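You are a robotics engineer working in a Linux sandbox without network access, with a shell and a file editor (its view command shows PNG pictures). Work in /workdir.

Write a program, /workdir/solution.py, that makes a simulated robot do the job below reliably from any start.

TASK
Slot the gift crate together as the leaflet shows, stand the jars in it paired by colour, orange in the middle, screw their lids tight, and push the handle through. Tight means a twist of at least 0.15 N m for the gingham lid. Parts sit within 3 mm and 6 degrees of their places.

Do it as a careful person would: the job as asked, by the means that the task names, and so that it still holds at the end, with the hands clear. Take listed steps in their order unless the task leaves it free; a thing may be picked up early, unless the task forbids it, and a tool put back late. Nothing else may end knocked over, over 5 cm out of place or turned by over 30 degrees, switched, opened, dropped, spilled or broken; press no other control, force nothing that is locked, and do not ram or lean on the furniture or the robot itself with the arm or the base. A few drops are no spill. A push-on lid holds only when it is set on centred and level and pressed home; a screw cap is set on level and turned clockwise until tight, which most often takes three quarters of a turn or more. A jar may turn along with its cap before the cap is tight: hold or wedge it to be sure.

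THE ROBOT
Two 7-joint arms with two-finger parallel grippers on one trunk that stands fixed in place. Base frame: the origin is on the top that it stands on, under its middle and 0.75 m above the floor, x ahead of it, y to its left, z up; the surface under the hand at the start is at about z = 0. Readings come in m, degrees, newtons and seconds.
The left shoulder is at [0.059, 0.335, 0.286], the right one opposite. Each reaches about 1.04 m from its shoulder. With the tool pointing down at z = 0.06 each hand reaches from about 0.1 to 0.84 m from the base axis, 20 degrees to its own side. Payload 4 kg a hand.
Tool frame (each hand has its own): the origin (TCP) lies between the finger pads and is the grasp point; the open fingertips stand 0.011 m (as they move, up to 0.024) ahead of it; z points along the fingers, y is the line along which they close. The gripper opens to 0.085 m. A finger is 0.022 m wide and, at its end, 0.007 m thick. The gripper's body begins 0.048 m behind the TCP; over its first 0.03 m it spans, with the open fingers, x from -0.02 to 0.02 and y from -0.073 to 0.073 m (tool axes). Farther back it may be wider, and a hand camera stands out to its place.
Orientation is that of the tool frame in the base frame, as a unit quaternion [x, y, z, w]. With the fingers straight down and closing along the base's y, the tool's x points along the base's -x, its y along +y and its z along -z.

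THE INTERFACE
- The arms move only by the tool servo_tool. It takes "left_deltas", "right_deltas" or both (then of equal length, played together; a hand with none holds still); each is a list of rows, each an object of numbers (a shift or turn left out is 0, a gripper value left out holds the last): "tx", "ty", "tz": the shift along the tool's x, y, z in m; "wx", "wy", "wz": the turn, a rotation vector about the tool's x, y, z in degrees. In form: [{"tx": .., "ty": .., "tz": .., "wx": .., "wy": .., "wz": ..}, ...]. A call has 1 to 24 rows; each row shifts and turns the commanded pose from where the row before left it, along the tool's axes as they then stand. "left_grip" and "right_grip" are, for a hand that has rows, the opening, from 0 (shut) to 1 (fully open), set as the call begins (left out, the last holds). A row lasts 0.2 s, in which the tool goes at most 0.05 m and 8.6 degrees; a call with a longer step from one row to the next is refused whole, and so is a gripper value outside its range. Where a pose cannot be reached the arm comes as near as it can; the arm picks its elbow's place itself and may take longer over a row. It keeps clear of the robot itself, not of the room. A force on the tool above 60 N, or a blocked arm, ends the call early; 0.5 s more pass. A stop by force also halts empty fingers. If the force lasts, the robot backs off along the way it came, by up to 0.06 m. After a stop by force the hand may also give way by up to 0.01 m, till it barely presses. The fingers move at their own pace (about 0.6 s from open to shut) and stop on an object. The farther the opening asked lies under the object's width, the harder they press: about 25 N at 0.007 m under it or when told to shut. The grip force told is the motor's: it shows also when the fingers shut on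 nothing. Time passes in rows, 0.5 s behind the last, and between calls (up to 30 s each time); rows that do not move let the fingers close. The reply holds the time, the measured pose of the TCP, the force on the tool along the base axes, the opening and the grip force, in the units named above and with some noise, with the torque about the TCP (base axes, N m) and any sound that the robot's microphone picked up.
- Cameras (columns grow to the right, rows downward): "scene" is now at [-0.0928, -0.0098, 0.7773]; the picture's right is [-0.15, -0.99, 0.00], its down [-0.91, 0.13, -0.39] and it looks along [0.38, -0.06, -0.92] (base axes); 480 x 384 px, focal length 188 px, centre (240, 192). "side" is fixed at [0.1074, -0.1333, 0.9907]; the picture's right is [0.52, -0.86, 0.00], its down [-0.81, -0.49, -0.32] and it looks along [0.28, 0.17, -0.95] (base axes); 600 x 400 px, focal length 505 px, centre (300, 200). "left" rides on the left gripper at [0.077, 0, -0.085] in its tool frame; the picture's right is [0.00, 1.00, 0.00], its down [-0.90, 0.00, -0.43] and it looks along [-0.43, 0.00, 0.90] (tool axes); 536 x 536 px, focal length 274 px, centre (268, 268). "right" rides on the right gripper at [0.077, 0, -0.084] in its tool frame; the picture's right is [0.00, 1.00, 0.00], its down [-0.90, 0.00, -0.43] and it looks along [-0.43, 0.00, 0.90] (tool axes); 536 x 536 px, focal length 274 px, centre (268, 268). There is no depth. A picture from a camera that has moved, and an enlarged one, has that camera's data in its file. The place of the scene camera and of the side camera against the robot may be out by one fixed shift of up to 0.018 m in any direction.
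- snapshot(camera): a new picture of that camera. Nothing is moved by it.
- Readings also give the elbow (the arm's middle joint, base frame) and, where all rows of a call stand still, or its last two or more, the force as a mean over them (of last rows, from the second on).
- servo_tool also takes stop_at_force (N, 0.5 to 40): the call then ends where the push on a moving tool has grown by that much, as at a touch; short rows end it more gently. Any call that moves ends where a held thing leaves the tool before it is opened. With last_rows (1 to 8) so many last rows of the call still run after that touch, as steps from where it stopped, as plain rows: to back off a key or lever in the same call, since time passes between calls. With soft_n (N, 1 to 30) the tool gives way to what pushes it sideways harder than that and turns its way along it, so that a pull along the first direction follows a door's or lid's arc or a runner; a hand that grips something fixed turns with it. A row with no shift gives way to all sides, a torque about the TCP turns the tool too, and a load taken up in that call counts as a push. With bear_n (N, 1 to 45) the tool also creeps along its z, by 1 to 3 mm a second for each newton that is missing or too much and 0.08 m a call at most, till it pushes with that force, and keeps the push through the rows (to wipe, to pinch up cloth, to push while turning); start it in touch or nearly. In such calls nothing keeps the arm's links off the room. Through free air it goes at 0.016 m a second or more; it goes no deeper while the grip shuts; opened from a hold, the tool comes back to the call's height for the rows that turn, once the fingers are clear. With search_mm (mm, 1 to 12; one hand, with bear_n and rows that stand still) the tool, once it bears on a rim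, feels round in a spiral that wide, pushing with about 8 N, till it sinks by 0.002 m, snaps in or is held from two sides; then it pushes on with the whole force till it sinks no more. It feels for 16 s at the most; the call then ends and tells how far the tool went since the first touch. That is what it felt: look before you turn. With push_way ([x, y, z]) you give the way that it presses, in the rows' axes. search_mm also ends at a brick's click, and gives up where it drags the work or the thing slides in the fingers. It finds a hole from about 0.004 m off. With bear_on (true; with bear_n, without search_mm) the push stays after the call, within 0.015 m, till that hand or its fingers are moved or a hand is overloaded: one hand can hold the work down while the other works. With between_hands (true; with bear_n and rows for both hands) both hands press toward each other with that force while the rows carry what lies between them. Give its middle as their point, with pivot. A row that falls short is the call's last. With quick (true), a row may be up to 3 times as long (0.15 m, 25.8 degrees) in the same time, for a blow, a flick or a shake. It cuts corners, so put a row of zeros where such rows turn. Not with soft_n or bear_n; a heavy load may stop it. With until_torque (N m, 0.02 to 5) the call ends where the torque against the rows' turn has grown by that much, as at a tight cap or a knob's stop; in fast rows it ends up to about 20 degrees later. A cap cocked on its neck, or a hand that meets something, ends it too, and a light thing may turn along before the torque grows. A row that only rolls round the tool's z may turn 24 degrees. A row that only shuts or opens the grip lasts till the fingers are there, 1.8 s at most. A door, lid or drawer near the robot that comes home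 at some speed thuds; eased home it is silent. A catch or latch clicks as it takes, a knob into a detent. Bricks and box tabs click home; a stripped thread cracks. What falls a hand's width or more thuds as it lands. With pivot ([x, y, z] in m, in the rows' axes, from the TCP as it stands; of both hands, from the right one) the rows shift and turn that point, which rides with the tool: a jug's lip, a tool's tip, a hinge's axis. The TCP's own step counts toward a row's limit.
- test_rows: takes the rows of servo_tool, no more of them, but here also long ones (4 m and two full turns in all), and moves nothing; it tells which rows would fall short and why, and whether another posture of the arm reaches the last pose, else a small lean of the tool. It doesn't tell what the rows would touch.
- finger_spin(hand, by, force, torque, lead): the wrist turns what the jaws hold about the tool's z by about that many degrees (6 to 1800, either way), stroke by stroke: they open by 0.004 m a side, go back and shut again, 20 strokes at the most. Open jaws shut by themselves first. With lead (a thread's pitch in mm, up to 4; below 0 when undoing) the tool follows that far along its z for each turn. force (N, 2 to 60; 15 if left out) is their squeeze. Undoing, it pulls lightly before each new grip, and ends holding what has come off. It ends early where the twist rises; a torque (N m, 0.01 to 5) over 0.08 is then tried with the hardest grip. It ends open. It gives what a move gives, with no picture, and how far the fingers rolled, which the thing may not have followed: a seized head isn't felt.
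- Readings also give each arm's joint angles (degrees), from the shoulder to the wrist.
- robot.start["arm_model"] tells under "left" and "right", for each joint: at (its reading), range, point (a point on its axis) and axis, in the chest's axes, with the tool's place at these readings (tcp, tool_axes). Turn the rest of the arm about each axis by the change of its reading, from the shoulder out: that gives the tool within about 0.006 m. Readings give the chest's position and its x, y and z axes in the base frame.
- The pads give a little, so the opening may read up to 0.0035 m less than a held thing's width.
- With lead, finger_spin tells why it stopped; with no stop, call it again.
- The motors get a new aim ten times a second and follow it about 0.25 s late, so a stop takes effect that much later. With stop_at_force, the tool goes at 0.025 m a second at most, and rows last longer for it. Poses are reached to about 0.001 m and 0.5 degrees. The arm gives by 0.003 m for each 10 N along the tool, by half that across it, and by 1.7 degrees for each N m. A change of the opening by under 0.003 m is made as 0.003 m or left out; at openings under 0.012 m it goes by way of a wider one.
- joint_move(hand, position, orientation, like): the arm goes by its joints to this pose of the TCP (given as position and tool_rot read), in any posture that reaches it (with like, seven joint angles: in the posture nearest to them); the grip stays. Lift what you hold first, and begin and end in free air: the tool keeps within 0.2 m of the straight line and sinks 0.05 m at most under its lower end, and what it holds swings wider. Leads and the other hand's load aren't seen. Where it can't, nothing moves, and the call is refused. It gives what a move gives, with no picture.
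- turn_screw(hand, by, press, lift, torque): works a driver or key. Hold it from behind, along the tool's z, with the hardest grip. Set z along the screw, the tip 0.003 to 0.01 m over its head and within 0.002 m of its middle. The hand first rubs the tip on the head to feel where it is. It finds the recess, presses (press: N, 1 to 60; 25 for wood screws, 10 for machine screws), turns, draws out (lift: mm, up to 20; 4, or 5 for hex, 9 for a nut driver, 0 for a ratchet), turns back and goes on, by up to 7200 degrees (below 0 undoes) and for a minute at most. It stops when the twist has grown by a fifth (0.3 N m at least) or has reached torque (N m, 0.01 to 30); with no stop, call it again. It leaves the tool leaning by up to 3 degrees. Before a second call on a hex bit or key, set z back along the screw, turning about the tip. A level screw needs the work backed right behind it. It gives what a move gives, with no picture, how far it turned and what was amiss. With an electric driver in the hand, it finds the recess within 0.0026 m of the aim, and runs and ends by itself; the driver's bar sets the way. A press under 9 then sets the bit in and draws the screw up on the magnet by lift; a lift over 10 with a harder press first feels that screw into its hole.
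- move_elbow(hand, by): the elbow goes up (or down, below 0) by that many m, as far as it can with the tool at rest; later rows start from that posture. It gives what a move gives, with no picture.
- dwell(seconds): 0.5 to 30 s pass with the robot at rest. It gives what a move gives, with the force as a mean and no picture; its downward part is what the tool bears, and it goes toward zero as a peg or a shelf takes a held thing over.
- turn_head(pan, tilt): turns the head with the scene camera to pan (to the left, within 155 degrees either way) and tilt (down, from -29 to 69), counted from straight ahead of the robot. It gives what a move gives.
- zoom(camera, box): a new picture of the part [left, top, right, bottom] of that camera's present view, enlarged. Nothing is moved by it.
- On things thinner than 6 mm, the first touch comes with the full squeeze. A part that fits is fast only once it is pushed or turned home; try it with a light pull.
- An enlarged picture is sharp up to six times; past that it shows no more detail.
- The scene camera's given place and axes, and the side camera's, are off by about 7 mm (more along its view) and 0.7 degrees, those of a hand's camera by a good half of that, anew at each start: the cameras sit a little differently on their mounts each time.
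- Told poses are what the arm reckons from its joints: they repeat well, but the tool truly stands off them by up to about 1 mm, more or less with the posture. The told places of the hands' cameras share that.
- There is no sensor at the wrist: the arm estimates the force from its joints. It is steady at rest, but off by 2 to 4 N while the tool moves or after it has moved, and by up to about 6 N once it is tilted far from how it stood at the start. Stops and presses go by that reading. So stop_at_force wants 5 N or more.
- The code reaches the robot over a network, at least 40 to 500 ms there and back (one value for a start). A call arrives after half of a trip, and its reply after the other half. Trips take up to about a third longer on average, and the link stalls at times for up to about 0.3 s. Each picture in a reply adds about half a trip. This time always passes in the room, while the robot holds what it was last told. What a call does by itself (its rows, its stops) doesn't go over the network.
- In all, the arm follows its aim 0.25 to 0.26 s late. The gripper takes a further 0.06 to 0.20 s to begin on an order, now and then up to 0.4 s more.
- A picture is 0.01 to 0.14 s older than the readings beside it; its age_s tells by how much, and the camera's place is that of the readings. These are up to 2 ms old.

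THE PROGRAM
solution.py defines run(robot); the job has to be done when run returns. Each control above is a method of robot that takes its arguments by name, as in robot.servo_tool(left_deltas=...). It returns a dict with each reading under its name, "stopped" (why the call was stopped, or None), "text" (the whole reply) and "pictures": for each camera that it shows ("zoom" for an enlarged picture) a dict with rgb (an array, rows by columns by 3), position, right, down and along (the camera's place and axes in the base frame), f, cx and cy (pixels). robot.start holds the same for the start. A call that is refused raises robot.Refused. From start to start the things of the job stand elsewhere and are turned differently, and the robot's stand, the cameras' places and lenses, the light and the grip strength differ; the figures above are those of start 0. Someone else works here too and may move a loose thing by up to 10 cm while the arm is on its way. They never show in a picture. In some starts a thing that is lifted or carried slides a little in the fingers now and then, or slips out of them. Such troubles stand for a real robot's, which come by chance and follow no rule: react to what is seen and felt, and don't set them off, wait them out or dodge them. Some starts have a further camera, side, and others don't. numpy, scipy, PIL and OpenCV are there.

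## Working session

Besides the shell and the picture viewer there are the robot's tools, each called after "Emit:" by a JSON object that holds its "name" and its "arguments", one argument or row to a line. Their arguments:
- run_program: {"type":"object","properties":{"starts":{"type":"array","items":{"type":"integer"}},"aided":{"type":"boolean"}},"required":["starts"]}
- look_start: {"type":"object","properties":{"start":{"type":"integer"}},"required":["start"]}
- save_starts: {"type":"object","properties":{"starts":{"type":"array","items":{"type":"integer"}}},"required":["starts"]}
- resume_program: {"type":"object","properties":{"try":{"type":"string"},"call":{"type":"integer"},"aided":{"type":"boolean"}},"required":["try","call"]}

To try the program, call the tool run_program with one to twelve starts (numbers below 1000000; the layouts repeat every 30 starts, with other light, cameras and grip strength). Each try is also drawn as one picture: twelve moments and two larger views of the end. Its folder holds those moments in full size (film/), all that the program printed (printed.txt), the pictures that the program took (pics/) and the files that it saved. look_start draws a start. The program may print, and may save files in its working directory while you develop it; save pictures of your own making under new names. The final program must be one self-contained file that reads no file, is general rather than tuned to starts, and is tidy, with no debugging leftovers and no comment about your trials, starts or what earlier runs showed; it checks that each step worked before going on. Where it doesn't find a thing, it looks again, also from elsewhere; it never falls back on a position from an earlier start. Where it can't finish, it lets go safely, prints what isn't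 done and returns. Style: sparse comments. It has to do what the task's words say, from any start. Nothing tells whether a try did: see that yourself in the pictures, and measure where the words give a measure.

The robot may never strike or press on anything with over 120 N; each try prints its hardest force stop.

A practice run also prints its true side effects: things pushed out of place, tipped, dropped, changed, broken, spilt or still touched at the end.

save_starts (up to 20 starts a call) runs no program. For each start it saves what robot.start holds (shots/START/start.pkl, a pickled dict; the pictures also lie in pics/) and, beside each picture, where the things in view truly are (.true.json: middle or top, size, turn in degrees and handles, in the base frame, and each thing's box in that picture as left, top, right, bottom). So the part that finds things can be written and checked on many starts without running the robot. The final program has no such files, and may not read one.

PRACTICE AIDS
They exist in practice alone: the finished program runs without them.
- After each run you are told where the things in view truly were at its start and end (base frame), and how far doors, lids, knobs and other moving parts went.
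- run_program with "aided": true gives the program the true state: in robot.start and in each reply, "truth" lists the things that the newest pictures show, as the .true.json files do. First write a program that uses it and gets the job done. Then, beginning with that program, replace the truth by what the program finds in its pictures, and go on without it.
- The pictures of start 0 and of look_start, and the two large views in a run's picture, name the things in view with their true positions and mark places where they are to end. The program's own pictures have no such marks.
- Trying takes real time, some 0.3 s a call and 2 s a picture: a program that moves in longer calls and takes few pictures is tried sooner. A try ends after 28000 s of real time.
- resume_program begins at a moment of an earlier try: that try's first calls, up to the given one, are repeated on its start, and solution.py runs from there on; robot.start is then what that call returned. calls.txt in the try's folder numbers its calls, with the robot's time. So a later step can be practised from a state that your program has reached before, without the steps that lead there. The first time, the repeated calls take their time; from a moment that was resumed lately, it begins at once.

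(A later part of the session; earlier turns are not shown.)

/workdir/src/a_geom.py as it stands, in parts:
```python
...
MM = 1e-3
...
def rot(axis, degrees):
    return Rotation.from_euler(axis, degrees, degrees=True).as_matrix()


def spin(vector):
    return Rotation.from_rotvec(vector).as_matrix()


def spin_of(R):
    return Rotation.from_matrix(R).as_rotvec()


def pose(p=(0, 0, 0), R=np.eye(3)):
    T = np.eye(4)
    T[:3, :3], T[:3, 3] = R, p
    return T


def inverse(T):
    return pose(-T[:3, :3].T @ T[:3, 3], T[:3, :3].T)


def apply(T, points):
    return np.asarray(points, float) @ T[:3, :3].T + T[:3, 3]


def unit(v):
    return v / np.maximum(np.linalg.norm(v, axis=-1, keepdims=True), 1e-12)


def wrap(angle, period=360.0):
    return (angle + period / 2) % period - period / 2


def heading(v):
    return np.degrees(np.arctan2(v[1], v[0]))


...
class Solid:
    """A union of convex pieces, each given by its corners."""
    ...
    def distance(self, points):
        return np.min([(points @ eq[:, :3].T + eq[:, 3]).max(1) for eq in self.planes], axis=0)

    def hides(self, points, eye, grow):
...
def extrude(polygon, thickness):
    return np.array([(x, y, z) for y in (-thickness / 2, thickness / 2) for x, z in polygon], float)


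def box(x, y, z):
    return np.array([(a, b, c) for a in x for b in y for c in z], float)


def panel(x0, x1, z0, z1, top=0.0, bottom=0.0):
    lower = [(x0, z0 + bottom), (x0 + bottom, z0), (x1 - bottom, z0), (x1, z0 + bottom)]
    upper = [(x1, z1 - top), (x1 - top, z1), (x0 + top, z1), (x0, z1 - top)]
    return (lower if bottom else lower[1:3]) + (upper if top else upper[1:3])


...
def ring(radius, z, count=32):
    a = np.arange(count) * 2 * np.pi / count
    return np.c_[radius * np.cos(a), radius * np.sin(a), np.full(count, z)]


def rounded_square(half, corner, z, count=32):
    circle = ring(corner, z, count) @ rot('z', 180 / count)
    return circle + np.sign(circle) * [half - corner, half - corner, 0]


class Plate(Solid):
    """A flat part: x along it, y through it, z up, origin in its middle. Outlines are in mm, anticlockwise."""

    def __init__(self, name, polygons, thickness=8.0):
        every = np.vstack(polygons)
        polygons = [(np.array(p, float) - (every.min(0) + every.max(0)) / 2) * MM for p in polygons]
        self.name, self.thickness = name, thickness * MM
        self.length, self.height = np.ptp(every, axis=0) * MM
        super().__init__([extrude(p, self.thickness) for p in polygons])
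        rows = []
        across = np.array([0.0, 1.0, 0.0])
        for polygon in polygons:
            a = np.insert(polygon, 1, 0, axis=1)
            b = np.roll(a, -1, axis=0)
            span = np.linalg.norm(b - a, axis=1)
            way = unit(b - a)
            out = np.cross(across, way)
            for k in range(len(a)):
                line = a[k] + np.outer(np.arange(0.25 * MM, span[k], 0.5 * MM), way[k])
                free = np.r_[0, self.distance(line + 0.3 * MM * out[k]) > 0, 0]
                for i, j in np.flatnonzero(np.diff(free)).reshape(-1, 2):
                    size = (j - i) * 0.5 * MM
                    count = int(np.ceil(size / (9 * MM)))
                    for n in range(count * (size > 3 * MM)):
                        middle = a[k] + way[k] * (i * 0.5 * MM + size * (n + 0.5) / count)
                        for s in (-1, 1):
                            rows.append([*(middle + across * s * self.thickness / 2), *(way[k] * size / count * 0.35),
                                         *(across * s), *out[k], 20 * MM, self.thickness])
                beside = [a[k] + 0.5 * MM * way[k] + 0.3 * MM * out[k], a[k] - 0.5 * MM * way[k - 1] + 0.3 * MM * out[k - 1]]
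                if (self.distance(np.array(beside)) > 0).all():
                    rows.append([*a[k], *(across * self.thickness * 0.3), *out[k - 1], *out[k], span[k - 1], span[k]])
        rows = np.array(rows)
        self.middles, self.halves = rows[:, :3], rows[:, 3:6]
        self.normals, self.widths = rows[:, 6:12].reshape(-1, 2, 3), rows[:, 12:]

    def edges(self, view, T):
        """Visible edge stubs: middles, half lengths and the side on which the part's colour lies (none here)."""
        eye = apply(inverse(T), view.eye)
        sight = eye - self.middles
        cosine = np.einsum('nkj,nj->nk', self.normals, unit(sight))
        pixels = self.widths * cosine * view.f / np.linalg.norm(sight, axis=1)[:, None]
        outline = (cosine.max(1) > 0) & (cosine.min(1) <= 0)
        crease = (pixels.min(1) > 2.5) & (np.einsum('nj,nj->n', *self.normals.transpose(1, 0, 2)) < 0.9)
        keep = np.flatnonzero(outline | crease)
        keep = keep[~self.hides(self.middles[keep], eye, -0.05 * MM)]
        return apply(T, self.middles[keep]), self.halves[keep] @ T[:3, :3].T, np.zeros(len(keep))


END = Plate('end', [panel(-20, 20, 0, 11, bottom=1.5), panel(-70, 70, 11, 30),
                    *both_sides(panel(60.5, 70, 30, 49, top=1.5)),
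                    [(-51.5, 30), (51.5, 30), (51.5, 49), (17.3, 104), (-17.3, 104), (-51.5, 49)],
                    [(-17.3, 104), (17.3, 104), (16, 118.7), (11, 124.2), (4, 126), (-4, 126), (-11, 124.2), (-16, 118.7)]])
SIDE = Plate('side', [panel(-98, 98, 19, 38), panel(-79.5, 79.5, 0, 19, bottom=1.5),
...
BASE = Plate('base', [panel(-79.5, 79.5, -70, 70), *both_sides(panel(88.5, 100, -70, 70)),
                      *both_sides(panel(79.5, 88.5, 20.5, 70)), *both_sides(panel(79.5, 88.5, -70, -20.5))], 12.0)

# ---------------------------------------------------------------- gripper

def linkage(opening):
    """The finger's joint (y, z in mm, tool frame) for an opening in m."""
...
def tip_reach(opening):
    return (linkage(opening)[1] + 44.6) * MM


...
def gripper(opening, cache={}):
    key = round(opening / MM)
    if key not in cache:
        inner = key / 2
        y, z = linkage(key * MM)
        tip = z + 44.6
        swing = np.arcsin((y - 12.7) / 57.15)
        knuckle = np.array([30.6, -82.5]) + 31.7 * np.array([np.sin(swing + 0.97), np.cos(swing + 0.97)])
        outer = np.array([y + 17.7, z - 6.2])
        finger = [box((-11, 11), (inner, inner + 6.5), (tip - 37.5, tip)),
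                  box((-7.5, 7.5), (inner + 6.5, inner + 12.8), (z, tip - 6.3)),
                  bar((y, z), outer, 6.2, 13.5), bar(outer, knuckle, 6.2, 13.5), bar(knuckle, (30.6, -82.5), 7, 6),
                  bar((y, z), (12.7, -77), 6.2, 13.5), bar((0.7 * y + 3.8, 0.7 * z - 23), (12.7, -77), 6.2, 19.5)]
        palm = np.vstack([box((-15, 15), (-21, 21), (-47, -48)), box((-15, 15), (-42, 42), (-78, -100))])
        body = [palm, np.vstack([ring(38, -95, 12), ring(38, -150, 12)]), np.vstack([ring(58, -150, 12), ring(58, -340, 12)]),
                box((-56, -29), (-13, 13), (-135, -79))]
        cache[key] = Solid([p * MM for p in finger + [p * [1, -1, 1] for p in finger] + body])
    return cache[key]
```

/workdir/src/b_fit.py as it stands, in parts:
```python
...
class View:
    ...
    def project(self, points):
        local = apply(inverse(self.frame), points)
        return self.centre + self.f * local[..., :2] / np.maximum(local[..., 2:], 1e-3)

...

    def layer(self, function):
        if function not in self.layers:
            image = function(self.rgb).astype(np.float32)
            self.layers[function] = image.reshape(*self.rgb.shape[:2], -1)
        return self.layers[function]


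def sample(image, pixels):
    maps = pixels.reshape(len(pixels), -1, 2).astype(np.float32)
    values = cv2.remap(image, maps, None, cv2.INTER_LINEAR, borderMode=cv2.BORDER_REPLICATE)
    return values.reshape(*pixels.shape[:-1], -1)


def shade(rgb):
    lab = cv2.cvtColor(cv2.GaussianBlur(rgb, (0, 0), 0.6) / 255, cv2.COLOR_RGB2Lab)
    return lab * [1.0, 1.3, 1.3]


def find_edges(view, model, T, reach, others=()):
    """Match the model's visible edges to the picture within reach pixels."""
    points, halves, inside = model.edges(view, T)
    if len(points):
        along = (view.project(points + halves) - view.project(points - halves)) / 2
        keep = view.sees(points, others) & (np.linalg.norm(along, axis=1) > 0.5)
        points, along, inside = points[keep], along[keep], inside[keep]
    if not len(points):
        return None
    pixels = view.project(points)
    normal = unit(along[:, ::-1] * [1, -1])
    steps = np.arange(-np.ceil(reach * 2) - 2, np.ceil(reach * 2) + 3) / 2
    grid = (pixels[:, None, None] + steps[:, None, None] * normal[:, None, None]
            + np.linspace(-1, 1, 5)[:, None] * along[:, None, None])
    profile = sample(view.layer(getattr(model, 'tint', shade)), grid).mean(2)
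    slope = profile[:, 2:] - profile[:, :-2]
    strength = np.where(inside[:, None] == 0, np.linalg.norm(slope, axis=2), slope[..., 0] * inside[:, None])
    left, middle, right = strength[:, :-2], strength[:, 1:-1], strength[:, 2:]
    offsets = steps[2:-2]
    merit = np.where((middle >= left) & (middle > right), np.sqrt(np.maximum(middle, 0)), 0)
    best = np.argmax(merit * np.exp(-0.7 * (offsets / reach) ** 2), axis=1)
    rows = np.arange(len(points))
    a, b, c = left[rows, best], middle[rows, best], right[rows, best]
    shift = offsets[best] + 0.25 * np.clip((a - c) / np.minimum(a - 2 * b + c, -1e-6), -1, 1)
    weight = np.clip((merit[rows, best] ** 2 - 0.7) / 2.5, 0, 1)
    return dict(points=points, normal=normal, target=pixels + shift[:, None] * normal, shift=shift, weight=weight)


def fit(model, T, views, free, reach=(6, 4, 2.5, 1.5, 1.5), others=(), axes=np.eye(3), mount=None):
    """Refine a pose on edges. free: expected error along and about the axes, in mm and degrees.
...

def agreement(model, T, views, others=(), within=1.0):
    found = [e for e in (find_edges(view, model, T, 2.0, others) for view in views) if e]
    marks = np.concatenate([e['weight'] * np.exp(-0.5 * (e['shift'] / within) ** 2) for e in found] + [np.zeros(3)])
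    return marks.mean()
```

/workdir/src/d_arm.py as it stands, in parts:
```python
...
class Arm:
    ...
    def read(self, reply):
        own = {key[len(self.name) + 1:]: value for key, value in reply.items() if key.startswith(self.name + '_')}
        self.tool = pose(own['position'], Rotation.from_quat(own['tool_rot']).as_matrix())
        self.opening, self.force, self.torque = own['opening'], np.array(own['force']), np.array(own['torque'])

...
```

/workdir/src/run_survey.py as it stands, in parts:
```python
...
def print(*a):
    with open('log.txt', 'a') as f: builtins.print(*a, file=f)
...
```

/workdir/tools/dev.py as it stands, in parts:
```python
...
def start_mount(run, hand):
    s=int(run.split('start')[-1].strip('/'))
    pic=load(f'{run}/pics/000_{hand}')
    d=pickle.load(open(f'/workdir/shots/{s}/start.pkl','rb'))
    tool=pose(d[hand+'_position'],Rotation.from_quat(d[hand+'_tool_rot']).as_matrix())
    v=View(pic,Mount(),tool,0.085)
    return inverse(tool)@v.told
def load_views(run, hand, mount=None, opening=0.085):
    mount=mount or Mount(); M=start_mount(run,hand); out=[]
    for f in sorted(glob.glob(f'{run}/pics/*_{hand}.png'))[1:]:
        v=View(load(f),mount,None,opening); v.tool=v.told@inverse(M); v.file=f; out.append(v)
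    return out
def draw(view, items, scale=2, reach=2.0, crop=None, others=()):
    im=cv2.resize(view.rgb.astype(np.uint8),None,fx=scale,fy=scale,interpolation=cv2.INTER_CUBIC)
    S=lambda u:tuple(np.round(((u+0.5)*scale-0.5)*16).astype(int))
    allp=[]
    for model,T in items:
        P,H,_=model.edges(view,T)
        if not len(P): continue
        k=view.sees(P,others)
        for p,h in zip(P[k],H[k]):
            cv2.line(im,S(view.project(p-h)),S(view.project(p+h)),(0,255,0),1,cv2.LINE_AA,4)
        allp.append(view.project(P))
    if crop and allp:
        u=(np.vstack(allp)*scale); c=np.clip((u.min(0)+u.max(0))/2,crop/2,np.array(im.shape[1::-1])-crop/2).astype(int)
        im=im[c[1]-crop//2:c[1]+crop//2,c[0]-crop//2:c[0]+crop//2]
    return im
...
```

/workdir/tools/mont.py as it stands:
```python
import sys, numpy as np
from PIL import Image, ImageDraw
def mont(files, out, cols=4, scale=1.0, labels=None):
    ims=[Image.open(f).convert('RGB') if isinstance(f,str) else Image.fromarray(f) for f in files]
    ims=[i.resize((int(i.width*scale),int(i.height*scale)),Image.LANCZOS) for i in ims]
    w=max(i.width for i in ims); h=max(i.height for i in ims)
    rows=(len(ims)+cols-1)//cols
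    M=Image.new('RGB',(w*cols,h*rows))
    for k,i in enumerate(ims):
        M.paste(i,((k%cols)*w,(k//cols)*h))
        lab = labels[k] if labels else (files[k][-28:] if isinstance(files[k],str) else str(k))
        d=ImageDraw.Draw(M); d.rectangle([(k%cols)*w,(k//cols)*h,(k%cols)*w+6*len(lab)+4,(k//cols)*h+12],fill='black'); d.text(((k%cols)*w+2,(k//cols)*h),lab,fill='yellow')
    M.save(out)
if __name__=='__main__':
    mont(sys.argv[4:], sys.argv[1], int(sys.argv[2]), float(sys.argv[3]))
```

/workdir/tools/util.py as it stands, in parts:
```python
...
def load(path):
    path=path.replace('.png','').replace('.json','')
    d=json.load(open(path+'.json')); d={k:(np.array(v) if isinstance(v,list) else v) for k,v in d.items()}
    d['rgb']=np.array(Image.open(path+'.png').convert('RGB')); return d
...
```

View /workdir/v/m.png

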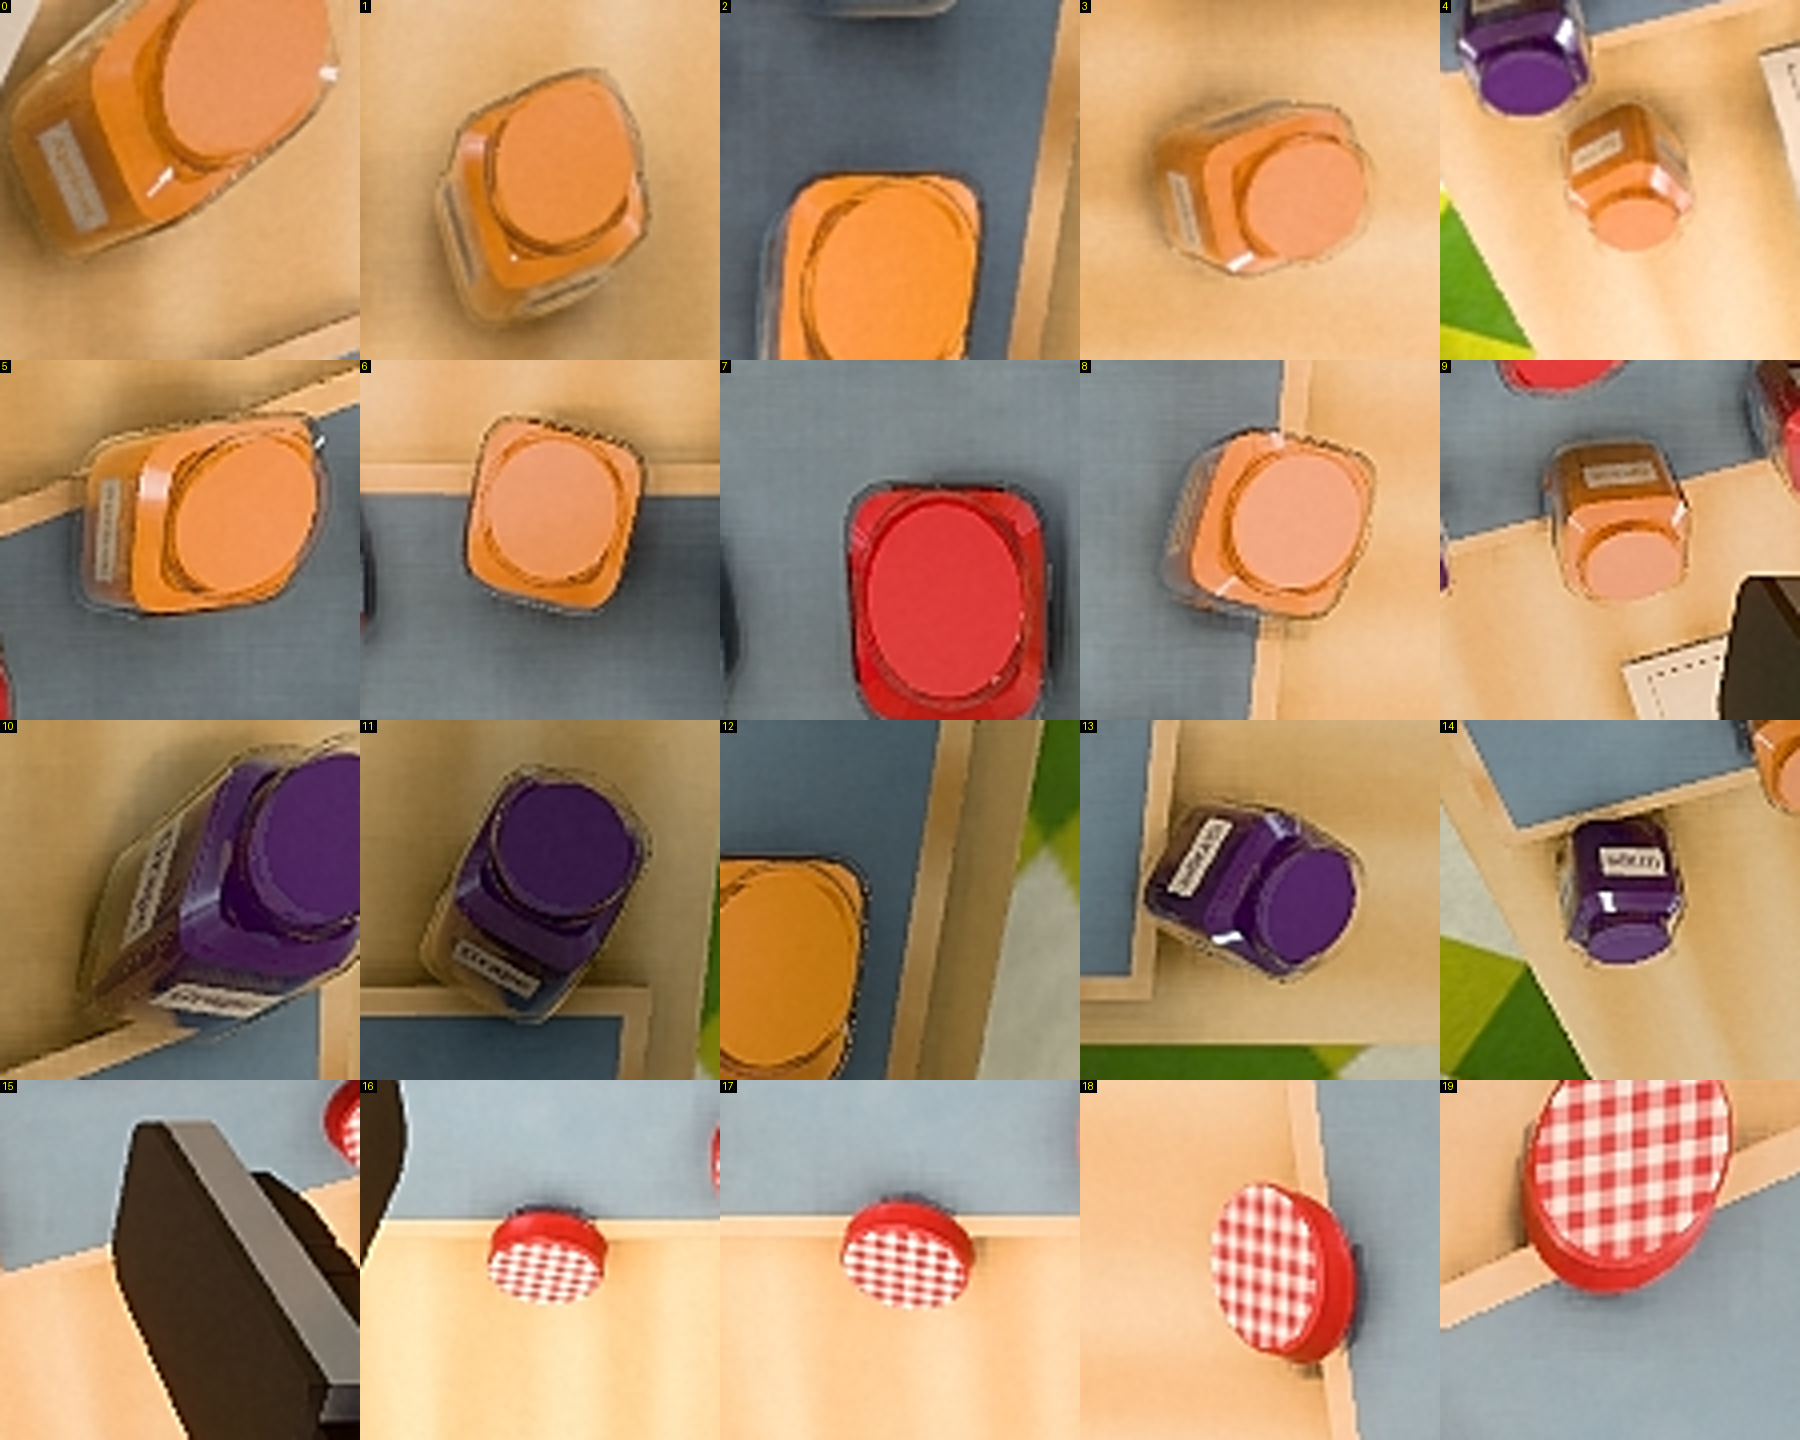

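```bash
cd /workdir; python3 - <<'E'
s=open('src/a_geom.py').read()
a=s.index('class Plate(Solid):'); b=s.index('END = Plate(')
s=s[:a]+'''class Plate(Solid):
    """A flat part: x along it, y through it, z up, origin in its middle. Outlines are in mm, anticlockwise."""

    def __init__(self, name, polygons, thickness=8.0, hole=None):
        every = np.vstack(polygons)
        centre = (every.min(0) + every.max(0)) / 2
        polygons = [(np.array(p, float) - centre) * MM for p in polygons]
        self.name, self.thickness, self.tint = name, thickness * MM, shade
        self.length, self.height = np.ptp(every, axis=0) * MM
        self.turns = [np.eye(3), rot('z', 180)]
        super().__init__([extrude(p, self.thickness) for p in polygons])
        rows = []
        across = np.array([0.0, 1.0, 0.0])
        for polygon in polygons:
            a = np.insert(polygon, 1, 0, axis=1)
            b = np.roll(a, -1, axis=0)
            span = np.linalg.norm(b - a, axis=1)
            way = unit(b - a)
            out = np.cross(across, way)
            for k in range(len(a)):
                line = a[k] + np.outer(np.arange(0.25 * MM, span[k], 0.5 * MM), way[k])
                free = np.r_[0, self.distance(line + 0.3 * MM * out[k]) > 0, 0]
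                for i, j in np.flatnonzero(np.diff(free)).reshape(-1, 2):
                    size = (j - i) * 0.5 * MM
                    count = int(np.ceil(size / (9 * MM)))
                    for n in range(count * (size > 3 * MM)):
                        middle = a[k] + way[k] * (i * 0.5 * MM + size * (n + 0.5) / count)
                        for s in (-1, 1):
                            rows.append([*(middle + across * s * self.thickness / 2), *(way[k] * size / count * 0.35),
                                         *(across * s), *out[k], 20 * MM, self.thickness])
                beside = [a[k] + 0.5 * MM * way[k] + 0.3 * MM * out[k], a[k] - 0.5 * MM * way[k - 1] + 0.3 * MM * out[k - 1]]
                if (self.distance(np.array(beside)) > 0).all():
                    rows.append([*a[k], *(across * self.thickness * 0.3), *out[k - 1], *out[k], span[k - 1], span[k]])
        if hole:
            self.hole = np.array([0, 0, (hole[0] - centre[1]) * MM])
            for out in ring(1, 0, 12)[:, [0, 2, 1]]:
                for s in (-1, 1):
                    rows.append([*(self.hole + out * hole[1] * MM + across * s * self.thickness / 2),
                                 *(np.cross(across, out) * MM), *(across * s), *(across * s), 20 * MM, -20 * MM])
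        rows = np.array(rows)
        self.middles, self.halves = rows[:, :3], rows[:, 3:6]
        self.normals, self.widths = rows[:, 6:12].reshape(-1, 2, 3), rows[:, 12:]
        lengthwise = np.abs(unit(self.halves)[:, 0]) > 0.9
        self.groups = np.where(lengthwise, self.middles[:, 2] > 0, 3 + np.round(self.middles[:, 0] / self.length * 2 * 0.7))

    def edges(self, view, T):
        """Visible edge stubs: middles, half lengths, the sign of the tint's step (0 for any) and groups."""
        eye = apply(inverse(T), view.eye)
        sight = eye - self.middles
        cosine = np.einsum('nkj,nj->nk', self.normals, unit(sight))
        pixels = self.widths * cosine * view.f / np.linalg.norm(sight, axis=1)[:, None]
        outline = (pixels.max(1) > 0) & (pixels.min(1) <= 0) & (cosine.max(1) > 0)
        crease = (pixels.min(1) > 2.5) & (np.einsum('nj,nj->n', *self.normals.transpose(1, 0, 2)) < 0.9)
        keep = np.flatnonzero(outline | crease)
        keep = keep[~self.hides(self.middles[keep], eye, -0.05 * MM)]
        return apply(T, self.middles[keep]), self.halves[keep] @ T[:3, :3].T, np.zeros(len(keep)), self.groups[keep]


class Round(Solid):
    """A turned part about z, origin in its middle, seen by its silhouette and by loops on top. Sizes in mm."""

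    def __init__(self, name, pieces, tint, silhouette=None, loops=(), screen=None, folds=1):
        super().__init__([piece * MM for piece in pieces])
        self.name, self.tint, self.silhouette = name, tint, silhouette
        self.loops = [(points * MM, sign) for points, sign in loops]
        self.screen = None if screen is None else Solid([screen * MM])
        self.height = np.ptp(self.corners[:, 2])
        self.turns = [rot('z', 360 * k / folds) for k in range(folds)]

    def edges(self, view, T):
        eye = apply(inverse(T), view.eye)
        rows = [np.zeros((0, 8))]
        for number, (points, sign) in enumerate(self.loops):
            sight = unit(eye - points)
            keep = sight[:, 2] > 0.3
            if self.screen:
                keep &= ~self.screen.hides(points, eye, 0)
            if self.silhouette is not None:
                keep &= (sight * unit(points * [1, 1, 0])).sum(1) > 0.2
            halves = (np.roll(points, -1, axis=0) - np.roll(points, 1, axis=0)) * 0.17
            rows.append(np.c_[points, halves, np.full(len(points), sign), np.full(len(points), number)][keep])
        if self.silhouette is not None:
            pixels = view.project(apply(T, self.corners))
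            order = cv2.convexHull(pixels.astype(np.float32), clockwise=True, returnPoints=False)[:, 0]
            for a, b in zip(self.corners[order], self.corners[np.roll(order, -1)]):
                count = int(np.ceil(np.linalg.norm(b - a) / (9 * MM)))
                middles = a + np.outer((np.arange(count) + 0.5) / count, b - a)
                group = 4 + (np.sign(a[2]) if count == 1 and self.height > 0.1 else 0)
                rows.append(np.c_[middles, np.tile([*((b - a) / count * 0.35), self.silhouette, group], (count, 1))])
        rows = np.vstack(rows)
        return apply(T, rows[:, :3]), rows[:, 3:6] @ T[:3, :3].T, rows[:, 6], rows[:, 7]


def shade(rgb):
    lab = cv2.cvtColor(cv2.GaussianBlur(rgb, (0, 0), 0.6) / 255, cv2.COLOR_RGB2Lab)
    return lab * np.float32([1.0, 1.3, 1.3])


def redness(rgb):
    r, g, b = cv2.split(cv2.GaussianBlur(rgb, (0, 0), 0.6))
    return 30 * ((r - g) - 1.2 * np.abs(g - b)) / (r + 20)


def greenness(rgb):
    r, g, b = cv2.split(cv2.GaussianBlur(rgb, (0, 0), 0.8))
    return (g - np.maximum(r - 0.35 * (r - b), b)) / (g + 10)


def blueness(rgb):
    r, g, b = cv2.split(cv2.GaussianBlur(rgb, (0, 0), 0.8))
    return np.minimum(b + 0.12 * g - r, 1.25 * g - b) / (g + 10)


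'''+s[b:]
s=s.replace('''(-11, 124.2), (-16, 118.7)]])''','''(-11, 124.2), (-16, 118.7)]],
            hole=(111, 6.5))''')
s=s.replace('''

# ---------------------------------------------------------------- gripper''','''
JAR = Round('jar', [np.vstack([rounded_square(22, 7.5, z, 16) for z in (-26, 11)] + [ring(18, 16, 16)]),
                    np.vstack([ring(18, 16, 16), ring(18, 26, 16)])], shade,
            loops=[(ring(15.5, 21, 24), 0), (rounded_square(20.5, 6, 10, 24), 0)],
            screen=np.vstack([ring(18.5, 14, 16), ring(18.5, 20, 16)]), folds=4)
LID = Round('lid', [np.vstack([ring(21, -5.5, 24), ring(21, 4.7, 24), ring(20.3, 5.5, 24)])], redness,
            silhouette=-1, loops=[(ring(20, 5.5, 24), 1)])
HANDLE = Round('handle', [np.vstack([ring(r, z * s, 16) for r, z in ((6, 99), (5, 100)) for s in (-1, 1)])], shade, silhouette=0)


# ---------------------------------------------------------------- gripper''')
s=s.replace('''                box((-56, -29), (-13, 13), (-135, -79))]
        cache[key] = Solid([p * MM for p in finger + [p * [1, -1, 1] for p in finger] + body])''','''                box((-56, -29), (-13, 13), (-135, -79))]
        cache[key] = Solid([p * MM for p in finger + [p * [1, -1, 1] for p in finger] + body])''')
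open('src/a_geom.py','w').write(s)

s=open('src/b_fit.py').read()
a=s.index('def shade(rgb):'); b=s.index('def find_edges')
s=s[:a]+s[b:]
s=s.replace("points, halves, inside = model.edges(view, T)","points, halves, sign, group = model.edges(view, T)")
s=s.replace("points, along, inside = points[keep], along[keep], inside[keep]","points, along, sign, group = points[keep], along[keep], sign[keep], group[keep]")
s=s.replace("view.layer(getattr(model, 'tint', shade))","view.layer(model.tint)")
s=s.replace("np.where(inside[:, None] == 0, np.linalg.norm(slope, axis=2), slope[..., 0] * inside[:, None])","np.where(sign[:, None] == 0, np.linalg.norm(slope, axis=2), slope[..., 0] * sign[:, None])")
s=s.replace("shift=shift, weight=weight)","shift=shift, weight=weight,\n                group=group)")
a=s.index('def agreement')
s=s[:a]+'''def agreement(model, T, views, others=()):
    """How well the pictures bear out the model's edges, 0 to 1. Every group of edges has a say."""
    found = [e for e in (find_edges(view, model, T, 2.0, others) for view in views) if e]
    if not found:
        return 0.0
    marks = np.concatenate([e['weight'] * np.exp(-0.5 * e['shift'] ** 2) for e in found])
    groups = np.concatenate([e['group'] for e in found])
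    means = [(marks[groups == g].sum() + 0.5) / (np.sum(groups == g) + 1) for g in np.unique(groups)]
    return np.exp(np.mean(np.log(means))) * min(1, len(marks) / 12)
'''
s=s.replace('''    def layer(self, function):''','''    def uncovered(self):
        """1 where the picture shows the room rather than the gripper."""
        if 'uncovered' not in self.layers:
            mask = np.zeros(self.rgb.shape[:2], np.uint8)
            mask[2:-2, 2:-2] = 1
            for piece in gripper(self.opening).pieces[:-3]:
                cv2.fillConvexPoly(mask, cv2.convexHull(self.project(apply(self.tool, piece)).astype(np.int32)), 0)
            self.layers['uncovered'] = cv2.erode(mask, np.ones((9, 9))).astype(np.float32)
        return self.layers['uncovered']

    def sharpness(self, points):
        """Pixels to the millimetre on a level surface at these points."""
        sight = self.eye - points
        return self.f * MM * np.maximum(sight[..., 2], 0) / (sight ** 2).sum(-1)

    def layer(self, function):''')
open('src/b_fit.py','w').write(s)
s=open('tools/dev.py').read()
s=s.replace("P,H,_=model.edges(view,T)","P,H,_,_=model.edges(view,T)")
s=s.replace("""    d=pickle.load(open(f'/workdir/shots/{s}/start.pkl','rb'))
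    tool=pose(d[hand+'_position'],Rotation.from_quat(d[hand+'_tool_rot']).as_matrix())
""","""    d=pickle.load(open(f'/workdir/shots/{s%30}/start.pkl','rb'))
    tool=pose(d[hand+'_position'],Rotation.from_quat(d[hand+'_tool_rot']).as_matrix())
    pic=load(f'/workdir/shots/{s%30}/pics/000_{hand}')
""")
open('tools/dev.py','w').write(s)
E
cat > src/c_find.py <<'E'


# ---------------------------------------------------------------- finding things

class Chart:
    """Pictures laid over a surface and merged. Rows run along x, columns along y."""

    def __init__(self, views, centre, half, level, cell=1.5 * MM):
        self.cell, self.low = cell, np.asarray(centre[:2]) - half
        flat = np.indices(np.round(2 * np.asarray(half) / cell).astype(int)).transpose(1, 2, 0) * cell + self.low
        self.points = np.dstack([flat, level(flat) * np.ones(flat.shape[:2])]).astype(np.float32)
        self.sources = []
        for view in views:
            pixels = view.project(self.points).astype(np.float32)
            weight = sample(view.uncovered(), pixels)[..., 0] * np.minimum(view.sharpness(self.points), 1.2) ** 2
            if weight.max() > 0.05:
                self.sources.append((view, pixels, weight[..., None].astype(np.float32)))
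        self.weight = sum((weight for _, _, weight in self.sources), np.full((*flat.shape[:2], 1), 0.1, np.float32))

    def mean(self, tint, treat=lambda values: values):
        return sum(treat(sample(view.layer(tint), pixels)) * weight for view, pixels, weight in self.sources) / self.weight

    def grain(self):
        """Edge strength as a vector at twice the angle of the step, so that both senses add up."""
        def doubled(lab):
            gx, gy = cv2.Sobel(lab, -1, 0, 1, scale=0.25), cv2.Sobel(lab, -1, 1, 0, scale=0.25)
            xx, yy, xy = (cv2.transform(p, np.ones((1, 3))) for p in (gx * gx, gy * gy, gx * gy))
            return np.dstack([xx - yy, 2 * xy]) / (xx + yy + 30)[..., None]
        return self.mean(shade, doubled) + np.zeros(2, np.float32)

    def peaks(self, score, apart, count):
        size = 2 * int(apart / self.cell) + 1
        cells = np.argwhere((score >= cv2.dilate(score, np.ones((size, size)))) & (score > 0))
        cells = cells[np.argsort(-score[tuple(cells.T)])[:count]]
        return [self.points[i, j].astype(float) for i, j in cells]

    def discs(self, radius):
        n = int(radius / self.cell) + 3
        x, y = np.mgrid[-n:n + 1, -n:n + 1]
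        band, angle = np.exp(-(np.hypot(x, y) - radius / self.cell) ** 2), 2 * np.arctan2(y, x)
        cosine, sine = cv2.split(self.grain())
        return (cv2.filter2D(cosine, -1, band * np.cos(angle)) + cv2.filter2D(sine, -1, band * np.sin(angle))) / band.sum()

    def rectangles(self, length, width, count):
        """The best places and headings for an outline of this size."""
        grain, (rows, columns) = self.grain(), self.weight.shape[:2]
        a, b, size = length / self.cell / 2, width / self.cell / 2, int(np.hypot(rows, columns))
        found = []
        for yaw in np.arange(0, 180, np.degrees(2 / a)):
            turn = rot('z', yaw)[:2, :2]
            origin = np.array([rows, columns]) / 2 - turn @ [size / 2, size / 2]
            field = cv2.warpAffine(grain @ np.float32([np.cos(np.radians(2 * yaw)), np.sin(np.radians(2 * yaw))]),
                                   np.c_[turn, origin][::-1], (size, size), flags=cv2.INTER_LINEAR | cv2.WARP_INVERSE_MAP)
            along, ends = cv2.blur(-field, (int(a) | 1, 1)), cv2.blur(field, (1, max(int(1.6 * b), 2) | 1))
            i, j = int(round(a)), int(round(b))
            sides = [along[j + dv:size - j + dv, i + du:size - i + du] for dv in (-j, j) for du in (-i // 2, i // 2)]
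            weakest = np.minimum(ends[j:-j, :-2 * i], ends[j:-j, 2 * i:])
            score = np.maximum(np.minimum.reduce(sides), 0) * np.maximum(weakest, 0)
            for _ in range(4):
                _, best, _, (u, v) = cv2.minMaxLoc(score)
                cv2.circle(score, (u, v), 12, 0, -1)
                found.append((best, self.low + self.cell * (origin + turn @ [u + i, v + j]), yaw))
        kept = []
        for best, place, yaw in sorted(found, key=lambda entry: -entry[0]):
            if best > 0.002 and len(kept) < count and not any(
                    np.linalg.norm(place - p) < 0.012 and abs(wrap(yaw - y, 180)) < 12 for p, y in kept):
                kept.append((place, yaw))
        return kept
E
cat > tools/calib.py <<'E'
import sys, time; sys.path.insert(0,'tools')
from dev import *
FLAT=rot('x',90)
def find_base(view, centre, half):
    ch=Chart([view],centre,np.array(half),lambda p:0.021,2*MM)
    c=[fit(BASE,pose([*p,0.015],rot('z',y)@FLAT),[view],(8,8,8,3,3,4)) for p,y in ch.rectangles(0.2,0.14,3)]
    return max(c,key=lambda r:r[1]) if c else (None,0)
def calibrate(views):
    mount=views[0].mount
    singles=[find_base(v,(0.33,0),(0.25,0.22)) for v in views]
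    T=max(singles,key=lambda r:r[1])[0]
    good=[(v,S) for v,(S,q) in zip(views,singles) if q>0.6]
    from scipy.optimize import least_squares
    corners=BASE.corners
    def res(x):
        mount.error=pose(x[:3],spin(x[3:6])); B=pose(x[6:9],rot('z',np.degrees(x[9]))@FLAT)
        out=[x[:3]/5e-3*0.3,x[3:6]/0.01*0.3]
        for (v,S),t in zip(good,tg): out.append((v.project(apply(B,cs))-t).ravel())
        return np.concatenate(out)
    cs=box((-.1,.1),(0.006,),(-.07,.07))
    yaw=heading(T[:3,0])
    tg=[v.project(apply(S@pose(R=rot('y',0 if S[:3,0]@T[:3,0]>0 else 180)),cs)) for v,S in good]
    x=least_squares(res,np.r_[np.zeros(6),T[:3,3],np.radians(yaw)],x_scale=1e-3).x; r=res(x)
    T,q=fit(BASE,pose(x[6:9],rot('z',np.degrees(x[9]))@FLAT),views,(5,5,5,.3,.3,2),reach=(3,2,1.5,1.5),mount=mount)
    return T,q,[round(float(s[1]),2) for s in singles],np.abs(r).max()
if __name__=='__main__':
    out={}
    for run in sorted(glob.glob('runs/012_*')):
        for hand in ('left','right'):
            t=time.time(); views=load_views(run,hand); T,q,s,r=calibrate(views[:5]); e=views[0].mount.error
            print(run[-2:],hand[0],(T[:3,3]*1000).round(1),round(heading(T[:3,0])%180,2),round(q,2),s,round(r,1),(e[:3,3]*1000).round(1),np.degrees(spin_of(e[:3,:3])).round(2),round(time.time()-t,1))
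            out[run,hand]=(T,e)
    pickle.dump(out,open('v/calib.pkl','wb'))
E
python3 tools/calib.py
```

```text
30 l [340.3  -0.4  14.8] 90.38 0.94 [0.96, 0.94, 0.9, 0.95, 0.96] 0.7 [-0.7  4.3 -0.5] [ 0.4  -0.04 -0.57] 0.9
30 r [339.8  -1.   16.3] 89.76 0.96 [0.97, 0.92, 0.96, 0.96, 0.96] 0.4 [-0.  -0.7  4.7] [-0.04 -0.54  0.05] 0.8
31 l [340.1   0.3  14.5] 90.02 0.97 [0.98, 0.96, 0.97, 0.95, 0.96] 0.4 [0.7 4.  2.3] [0.07 0.21 0.02] 0.7
31 r [341.    0.6  16.2] 89.79 0.97 [0.98, 0.97, 0.98, 0.97, 0.96] 0.5 [-1.5  4.7 -2.4] [0.24 0.34 0.39] 0.8
37 l [340.6  -0.3  15. ] 90.87 0.95 [0.96, 0.92, 0.95, 0.86, 0.94] 0.8 [ 3.2  1.5 -4.3] [-0.11  0.25 -0.84] 0.7
37 r [339.1   0.2  16.5] 90.84 0.91 [0.97, 0.96, 0.96, 0.97, 0.95] 1.0 [-1.3 -1.3 -3.9] [-0.01  0.27 -0.68] 0.8
42 l [340.    0.5  15.5] 90.06 0.95 [0.97, 0.97, 0.95, 0.93, 0.96] 0.7 [4.2 2.  5.1] [-0.07 -0.26 -0.23] 0.8
42 r [339.3  -0.2  16.7] 89.7 0.96 [0.97, 0.96, 0.95, 0.95, 0.94] 0.4 [-1.  -0.6 -3.1] [ 0.07 -0.02  0.29] 0.8
43 l [340.2   1.2  15.5] 89.62 0.94 [0.96, 0.94, 0.95, 0.8, 0.94] 1.3 [ 2.7  0.3 -1.8] [-0.34 -0.49  0.52] 0.7
43 r [341.8   0.9  15.6] 90.16 0.94 [0.97, 0.96, 0.95, 0.96, 0.94] 0.8 [-2.3  2.4 -0.8] [0.66 0.13 0.1 ] 0.7
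44 l [240.2  -0.5  14.9] 89.77 0.95 [0.97, 0.93, 0.95, 0.94, 0.93] 0.5 [ 0.8 -1.1  1.1] [-0.06 -0.01  0.32] 0.8
44 r [240.4  -0.9  15.7] 89.58 0.97 [0.97, 0.96, 0.97, 0.96, 0.92] 0.4 [ 3.1  2.6 -3.8] [ 0.19 -0.36  0.36] 0.8
45 l [340.2   0.3  15.2] 90.32 0.97 [0.97, 0.96, 0.97, 0.96, 0.96] 0.3 [ 2.8 -0.7  3.1] [ 0.3  -0.21 -0.62] 0.7
45 r [340.5   1.1  14.7] 90.88 0.94 [0.96, 0.95, 0.94, 0.96, 0.94] 0.6 [-2.1  0.7  7.4] [ 0.29 -0.01 -0.94] 0.7
49 l [340.9  -0.   15. ] 89.95 0.96 [0.96, 0.91, 0.96, 0.89, 0.95] 0.4 [-5.4  2.2 -1.2] [-0.05  0.06  0.33] 0.8
49 r [340.8  -0.5  15.5] 90.08 0.95 [0.97, 0.92, 0.98, 0.94, 0.92] 0.4 [-1.  -0.6 -0.2] [ 0.36 -0.08  0.02] 0.8
53 l [342.3  -1.6  11.2] 89.69 0.89 [0.96, 0.9, 0.96, 0.93, 0.95] 0.9 [-2.9 -1.7 11.7] [ 0.3   0.11 -0.24] 0.7
53 r [339.6  -0.1  16.1] 90.43 0.96 [0.97, 0.96, 0.96, 0.95, 0.95] 0.6 [2.8 0.7 5.6] [-0.42  0.06 -0.61] 0.7
57 l [338.9  -0.7  16. ] 90.64 0.95 [0.96, 0.92, 0.96, 0.89, 0.92] 1.7 [-0.   2.9 -5.8] [ 0.1   0.11 -0.87] 0.7
57 r [340.6  -1.6  15.9] 90.09 0.96 [0.98, 0.96, 0.95, 0.97, 0.97] 0.6 [-1.4  4.6 -1.1] [-0.21  0.04 -0.17] 0.7
```

```bash
cd /workdir; cat > tools/calib2.py <<'E'
import sys, time; sys.path.insert(0,'tools')
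from dev import *
cal=pickle.load(open('v/calib.pkl','rb'))
PAD=Plate('pad',[panel(-11,11,0,37.5)],6.5)
class Bare(View):
    def sees(self,points,others=(),border=4):
        return apply(inverse(self.tool),points)[:,2]>tip_reach(0.085)-0.030
ims=[];rows=[];out={}
for (run,hand),(T,e) in cal.items():
    views=load_views(run,hand); m=views[0].mount; m.error=e
    T[2,3]=0.015
    T,q=fit(BASE,T,views,(5,5,.3,.1,.1,2),reach=(4,3,2,1.5,1.5),mount=m); e=m.error
    out[run,hand]=(T,e)
    r=[]
    for s in (-1,1):
        vs=[]
        for v in views:
            b=Bare.__new__(Bare); b.__dict__=dict(v.__dict__); b.told=inverse(v.tool)@v.told; b.tool=np.eye(4); vs.append(b)
        P0=pose([0,s*(0.0425+0.00325),tip_reach(0.085)-0.01875])
        P,qq=fit(PAD,P0,vs,(2,2,2,.01,.01,.01),reach=(8,6,4,2,1.5))
        r+=[*((P-P0)[:3,3]*1000),qq]
        if len(ims)<8: ims.append(draw(vs[1],[(PAD,P)],3,crop=450))
    rows.append(r)
    print(run[-2:],hand[0],(T[:3,3]*1000).round(1),round(heading(T[:3,0])%180,2),round(q,2),(e[:3,3]*1000).round(1),np.degrees(spin_of(e[:3,:3])).round(2),np.round(r,2))
print(np.mean(rows,0),np.std(rows,0))
mont(ims,'v/m.png',4); pickle.dump(out,open('v/calib2.pkl','wb'))
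E
python3 tools/calib2.py
```

```text
30 l [340.3  -0.4  14.8] 89.94 0.93 [-0.9  3.4 -0.7] [ 0.2  -0.12 -0.12] [-0.55 -0.09  0.47  0.91 -0.4   0.47 -0.2   0.91]
30 r [339.6  -0.9  15.5] 90.01 0.93 [-1.3 -1.6  5.7] [-0.11 -0.24 -0.13] [ 0.07 -0.03  0.03  0.89  0.    0.19 -0.24  0.89]
31 l [340.1   0.4  14.8] 89.98 0.95 [0.8 4.1 2. ] [0.07 0.18 0.05] [-0.33 -0.09  0.11  0.92 -0.28  0.36  0.1   0.9 ]
31 r [341.    0.6  15.5] 89.95 0.96 [-0.7  4.6 -1.7] [0.28 0.26 0.14] [-0.06 -0.09  0.45  0.91 -0.11  0.29  0.11  0.91]
37 l [340.6  -0.3  14.8] 90.03 0.92 [ 2.5  1.2 -4.4] [-0.18  0.15  0.02] [ 0.64 -1.39  1.71  0.91  0.67 -0.84  1.46  0.87]
37 r [339.1   0.1  15.5] 90.09 0.88 [-1.9 -0.9 -3.3] [0.16 0.2  0.02] [ 0.45 -1.15 -0.87  0.9   0.59 -0.81 -1.05  0.91]
42 l [340.    0.4  14.9] 90.09 0.94 [3.9 0.7 5.4] [-0.28 -0.18 -0.24] [-0.38 -1.17 -0.06  0.89 -0.46 -0.63 -0.05  0.89]
42 r [339.2  -0.2  15.5] 89.97 0.95 [-0.9 -0.9 -2.1] [ 0.09  0.06 -0.02] [-0.34 -1.07 -0.26  0.88 -0.3  -0.67 -0.51  0.91]
43 l [340.2   1.2  15.3] 90.15 0.91 [ 3.2  0.3 -1.6] [-0.3  -0.44 -0.01] [ 0.44  0.02 -0.93  0.9   0.51  0.89 -0.5   0.87]
43 r [341.8   0.8  14.8] 90.14 0.91 [-1.2  0.3 -1.1] [ 0.26 -0.1   0.04] [ 0.16 -0.11  0.13  0.92 -0.1   0.3   1.11  0.91]
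44 l [240.2  -0.5  14.8] 89.97 0.93 [ 1.1 -1.6  1. ] [-0.14 -0.01  0.11] [-0.04  0.15  0.49  0.9  -0.04  0.64  0.63  0.86]
44 r [240.4  -0.9  15.2] 89.89 0.95 [ 2.2  2.7 -3.2] [ 0.25 -0.11  0.09] [-0.33  0.18  0.2   0.91 -0.49  0.61  0.45  0.9 ]
45 l [340.2   0.4  15.1] 90.0 0.95 [ 3.2 -0.4  3.1] [ 0.37 -0.39 -0.35] [ 0.19 -0.95  0.13  0.91  0.03 -0.41 -0.01  0.86]
45 r [340.5   1.   14.8] 90.06 0.9 [-1.3  1.6  7.3] [ 0.46 -0.39 -0.18] [-0.14 -0.84  0.25  0.87 -0.07 -0.36 -0.09  0.88]
49 l [340.9   0.   14.8] 89.99 0.94 [-5.8  1.9 -1.2] [-0.11  0.13  0.31] [ 0.63 -0.82  0.66  0.91  0.64 -0.25  0.52  0.9 ]
49 r [340.7  -0.4  15.1] 89.99 0.94 [-0.8 -1.6 -0. ] [ 0.21 -0.14  0.08] [ 1.06 -0.76  0.12  0.9   0.96 -0.34  0.16  0.9 ]
53 l [342.2  -1.7  14.8] 89.91 0.8 [-4.2  1.3  8.6] [ 0.58  0.41 -0.36] [-2.18 -1.16  1.65  0.91  1.88 -2.59 -2.38  0.74]
53 r [339.6  -0.1  15.5] 90.13 0.95 [2.3 0.5 6.1] [-0.43  0.05 -0.28] [-0.45  0.33 -0.13  0.91 -0.44  0.68 -0.18  0.89]
57 l [338.9  -0.9  15.3] 89.91 0.89 [ 1.7  1.5 -5. ] [-0.1 -0.4 -0.3] [0.31 0.42 0.11 0.91 0.34 1.1  0.22 0.86]
57 r [340.6  -1.7  15.4] 89.86 0.95 [-2.   4.7 -0.6] [-0.16  0.08  0.1 ] [-0.23  0.37 -0.96  0.92 -0.14  0.71 -0.89  0.92]
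[-0.0545 -0.4127  0.1649  0.904   0.1392 -0.0334 -0.0661  0.8838] [0.642  0.5944 0.6708 0.0122 0.5771 0.8263 0.789  0.0376]
```

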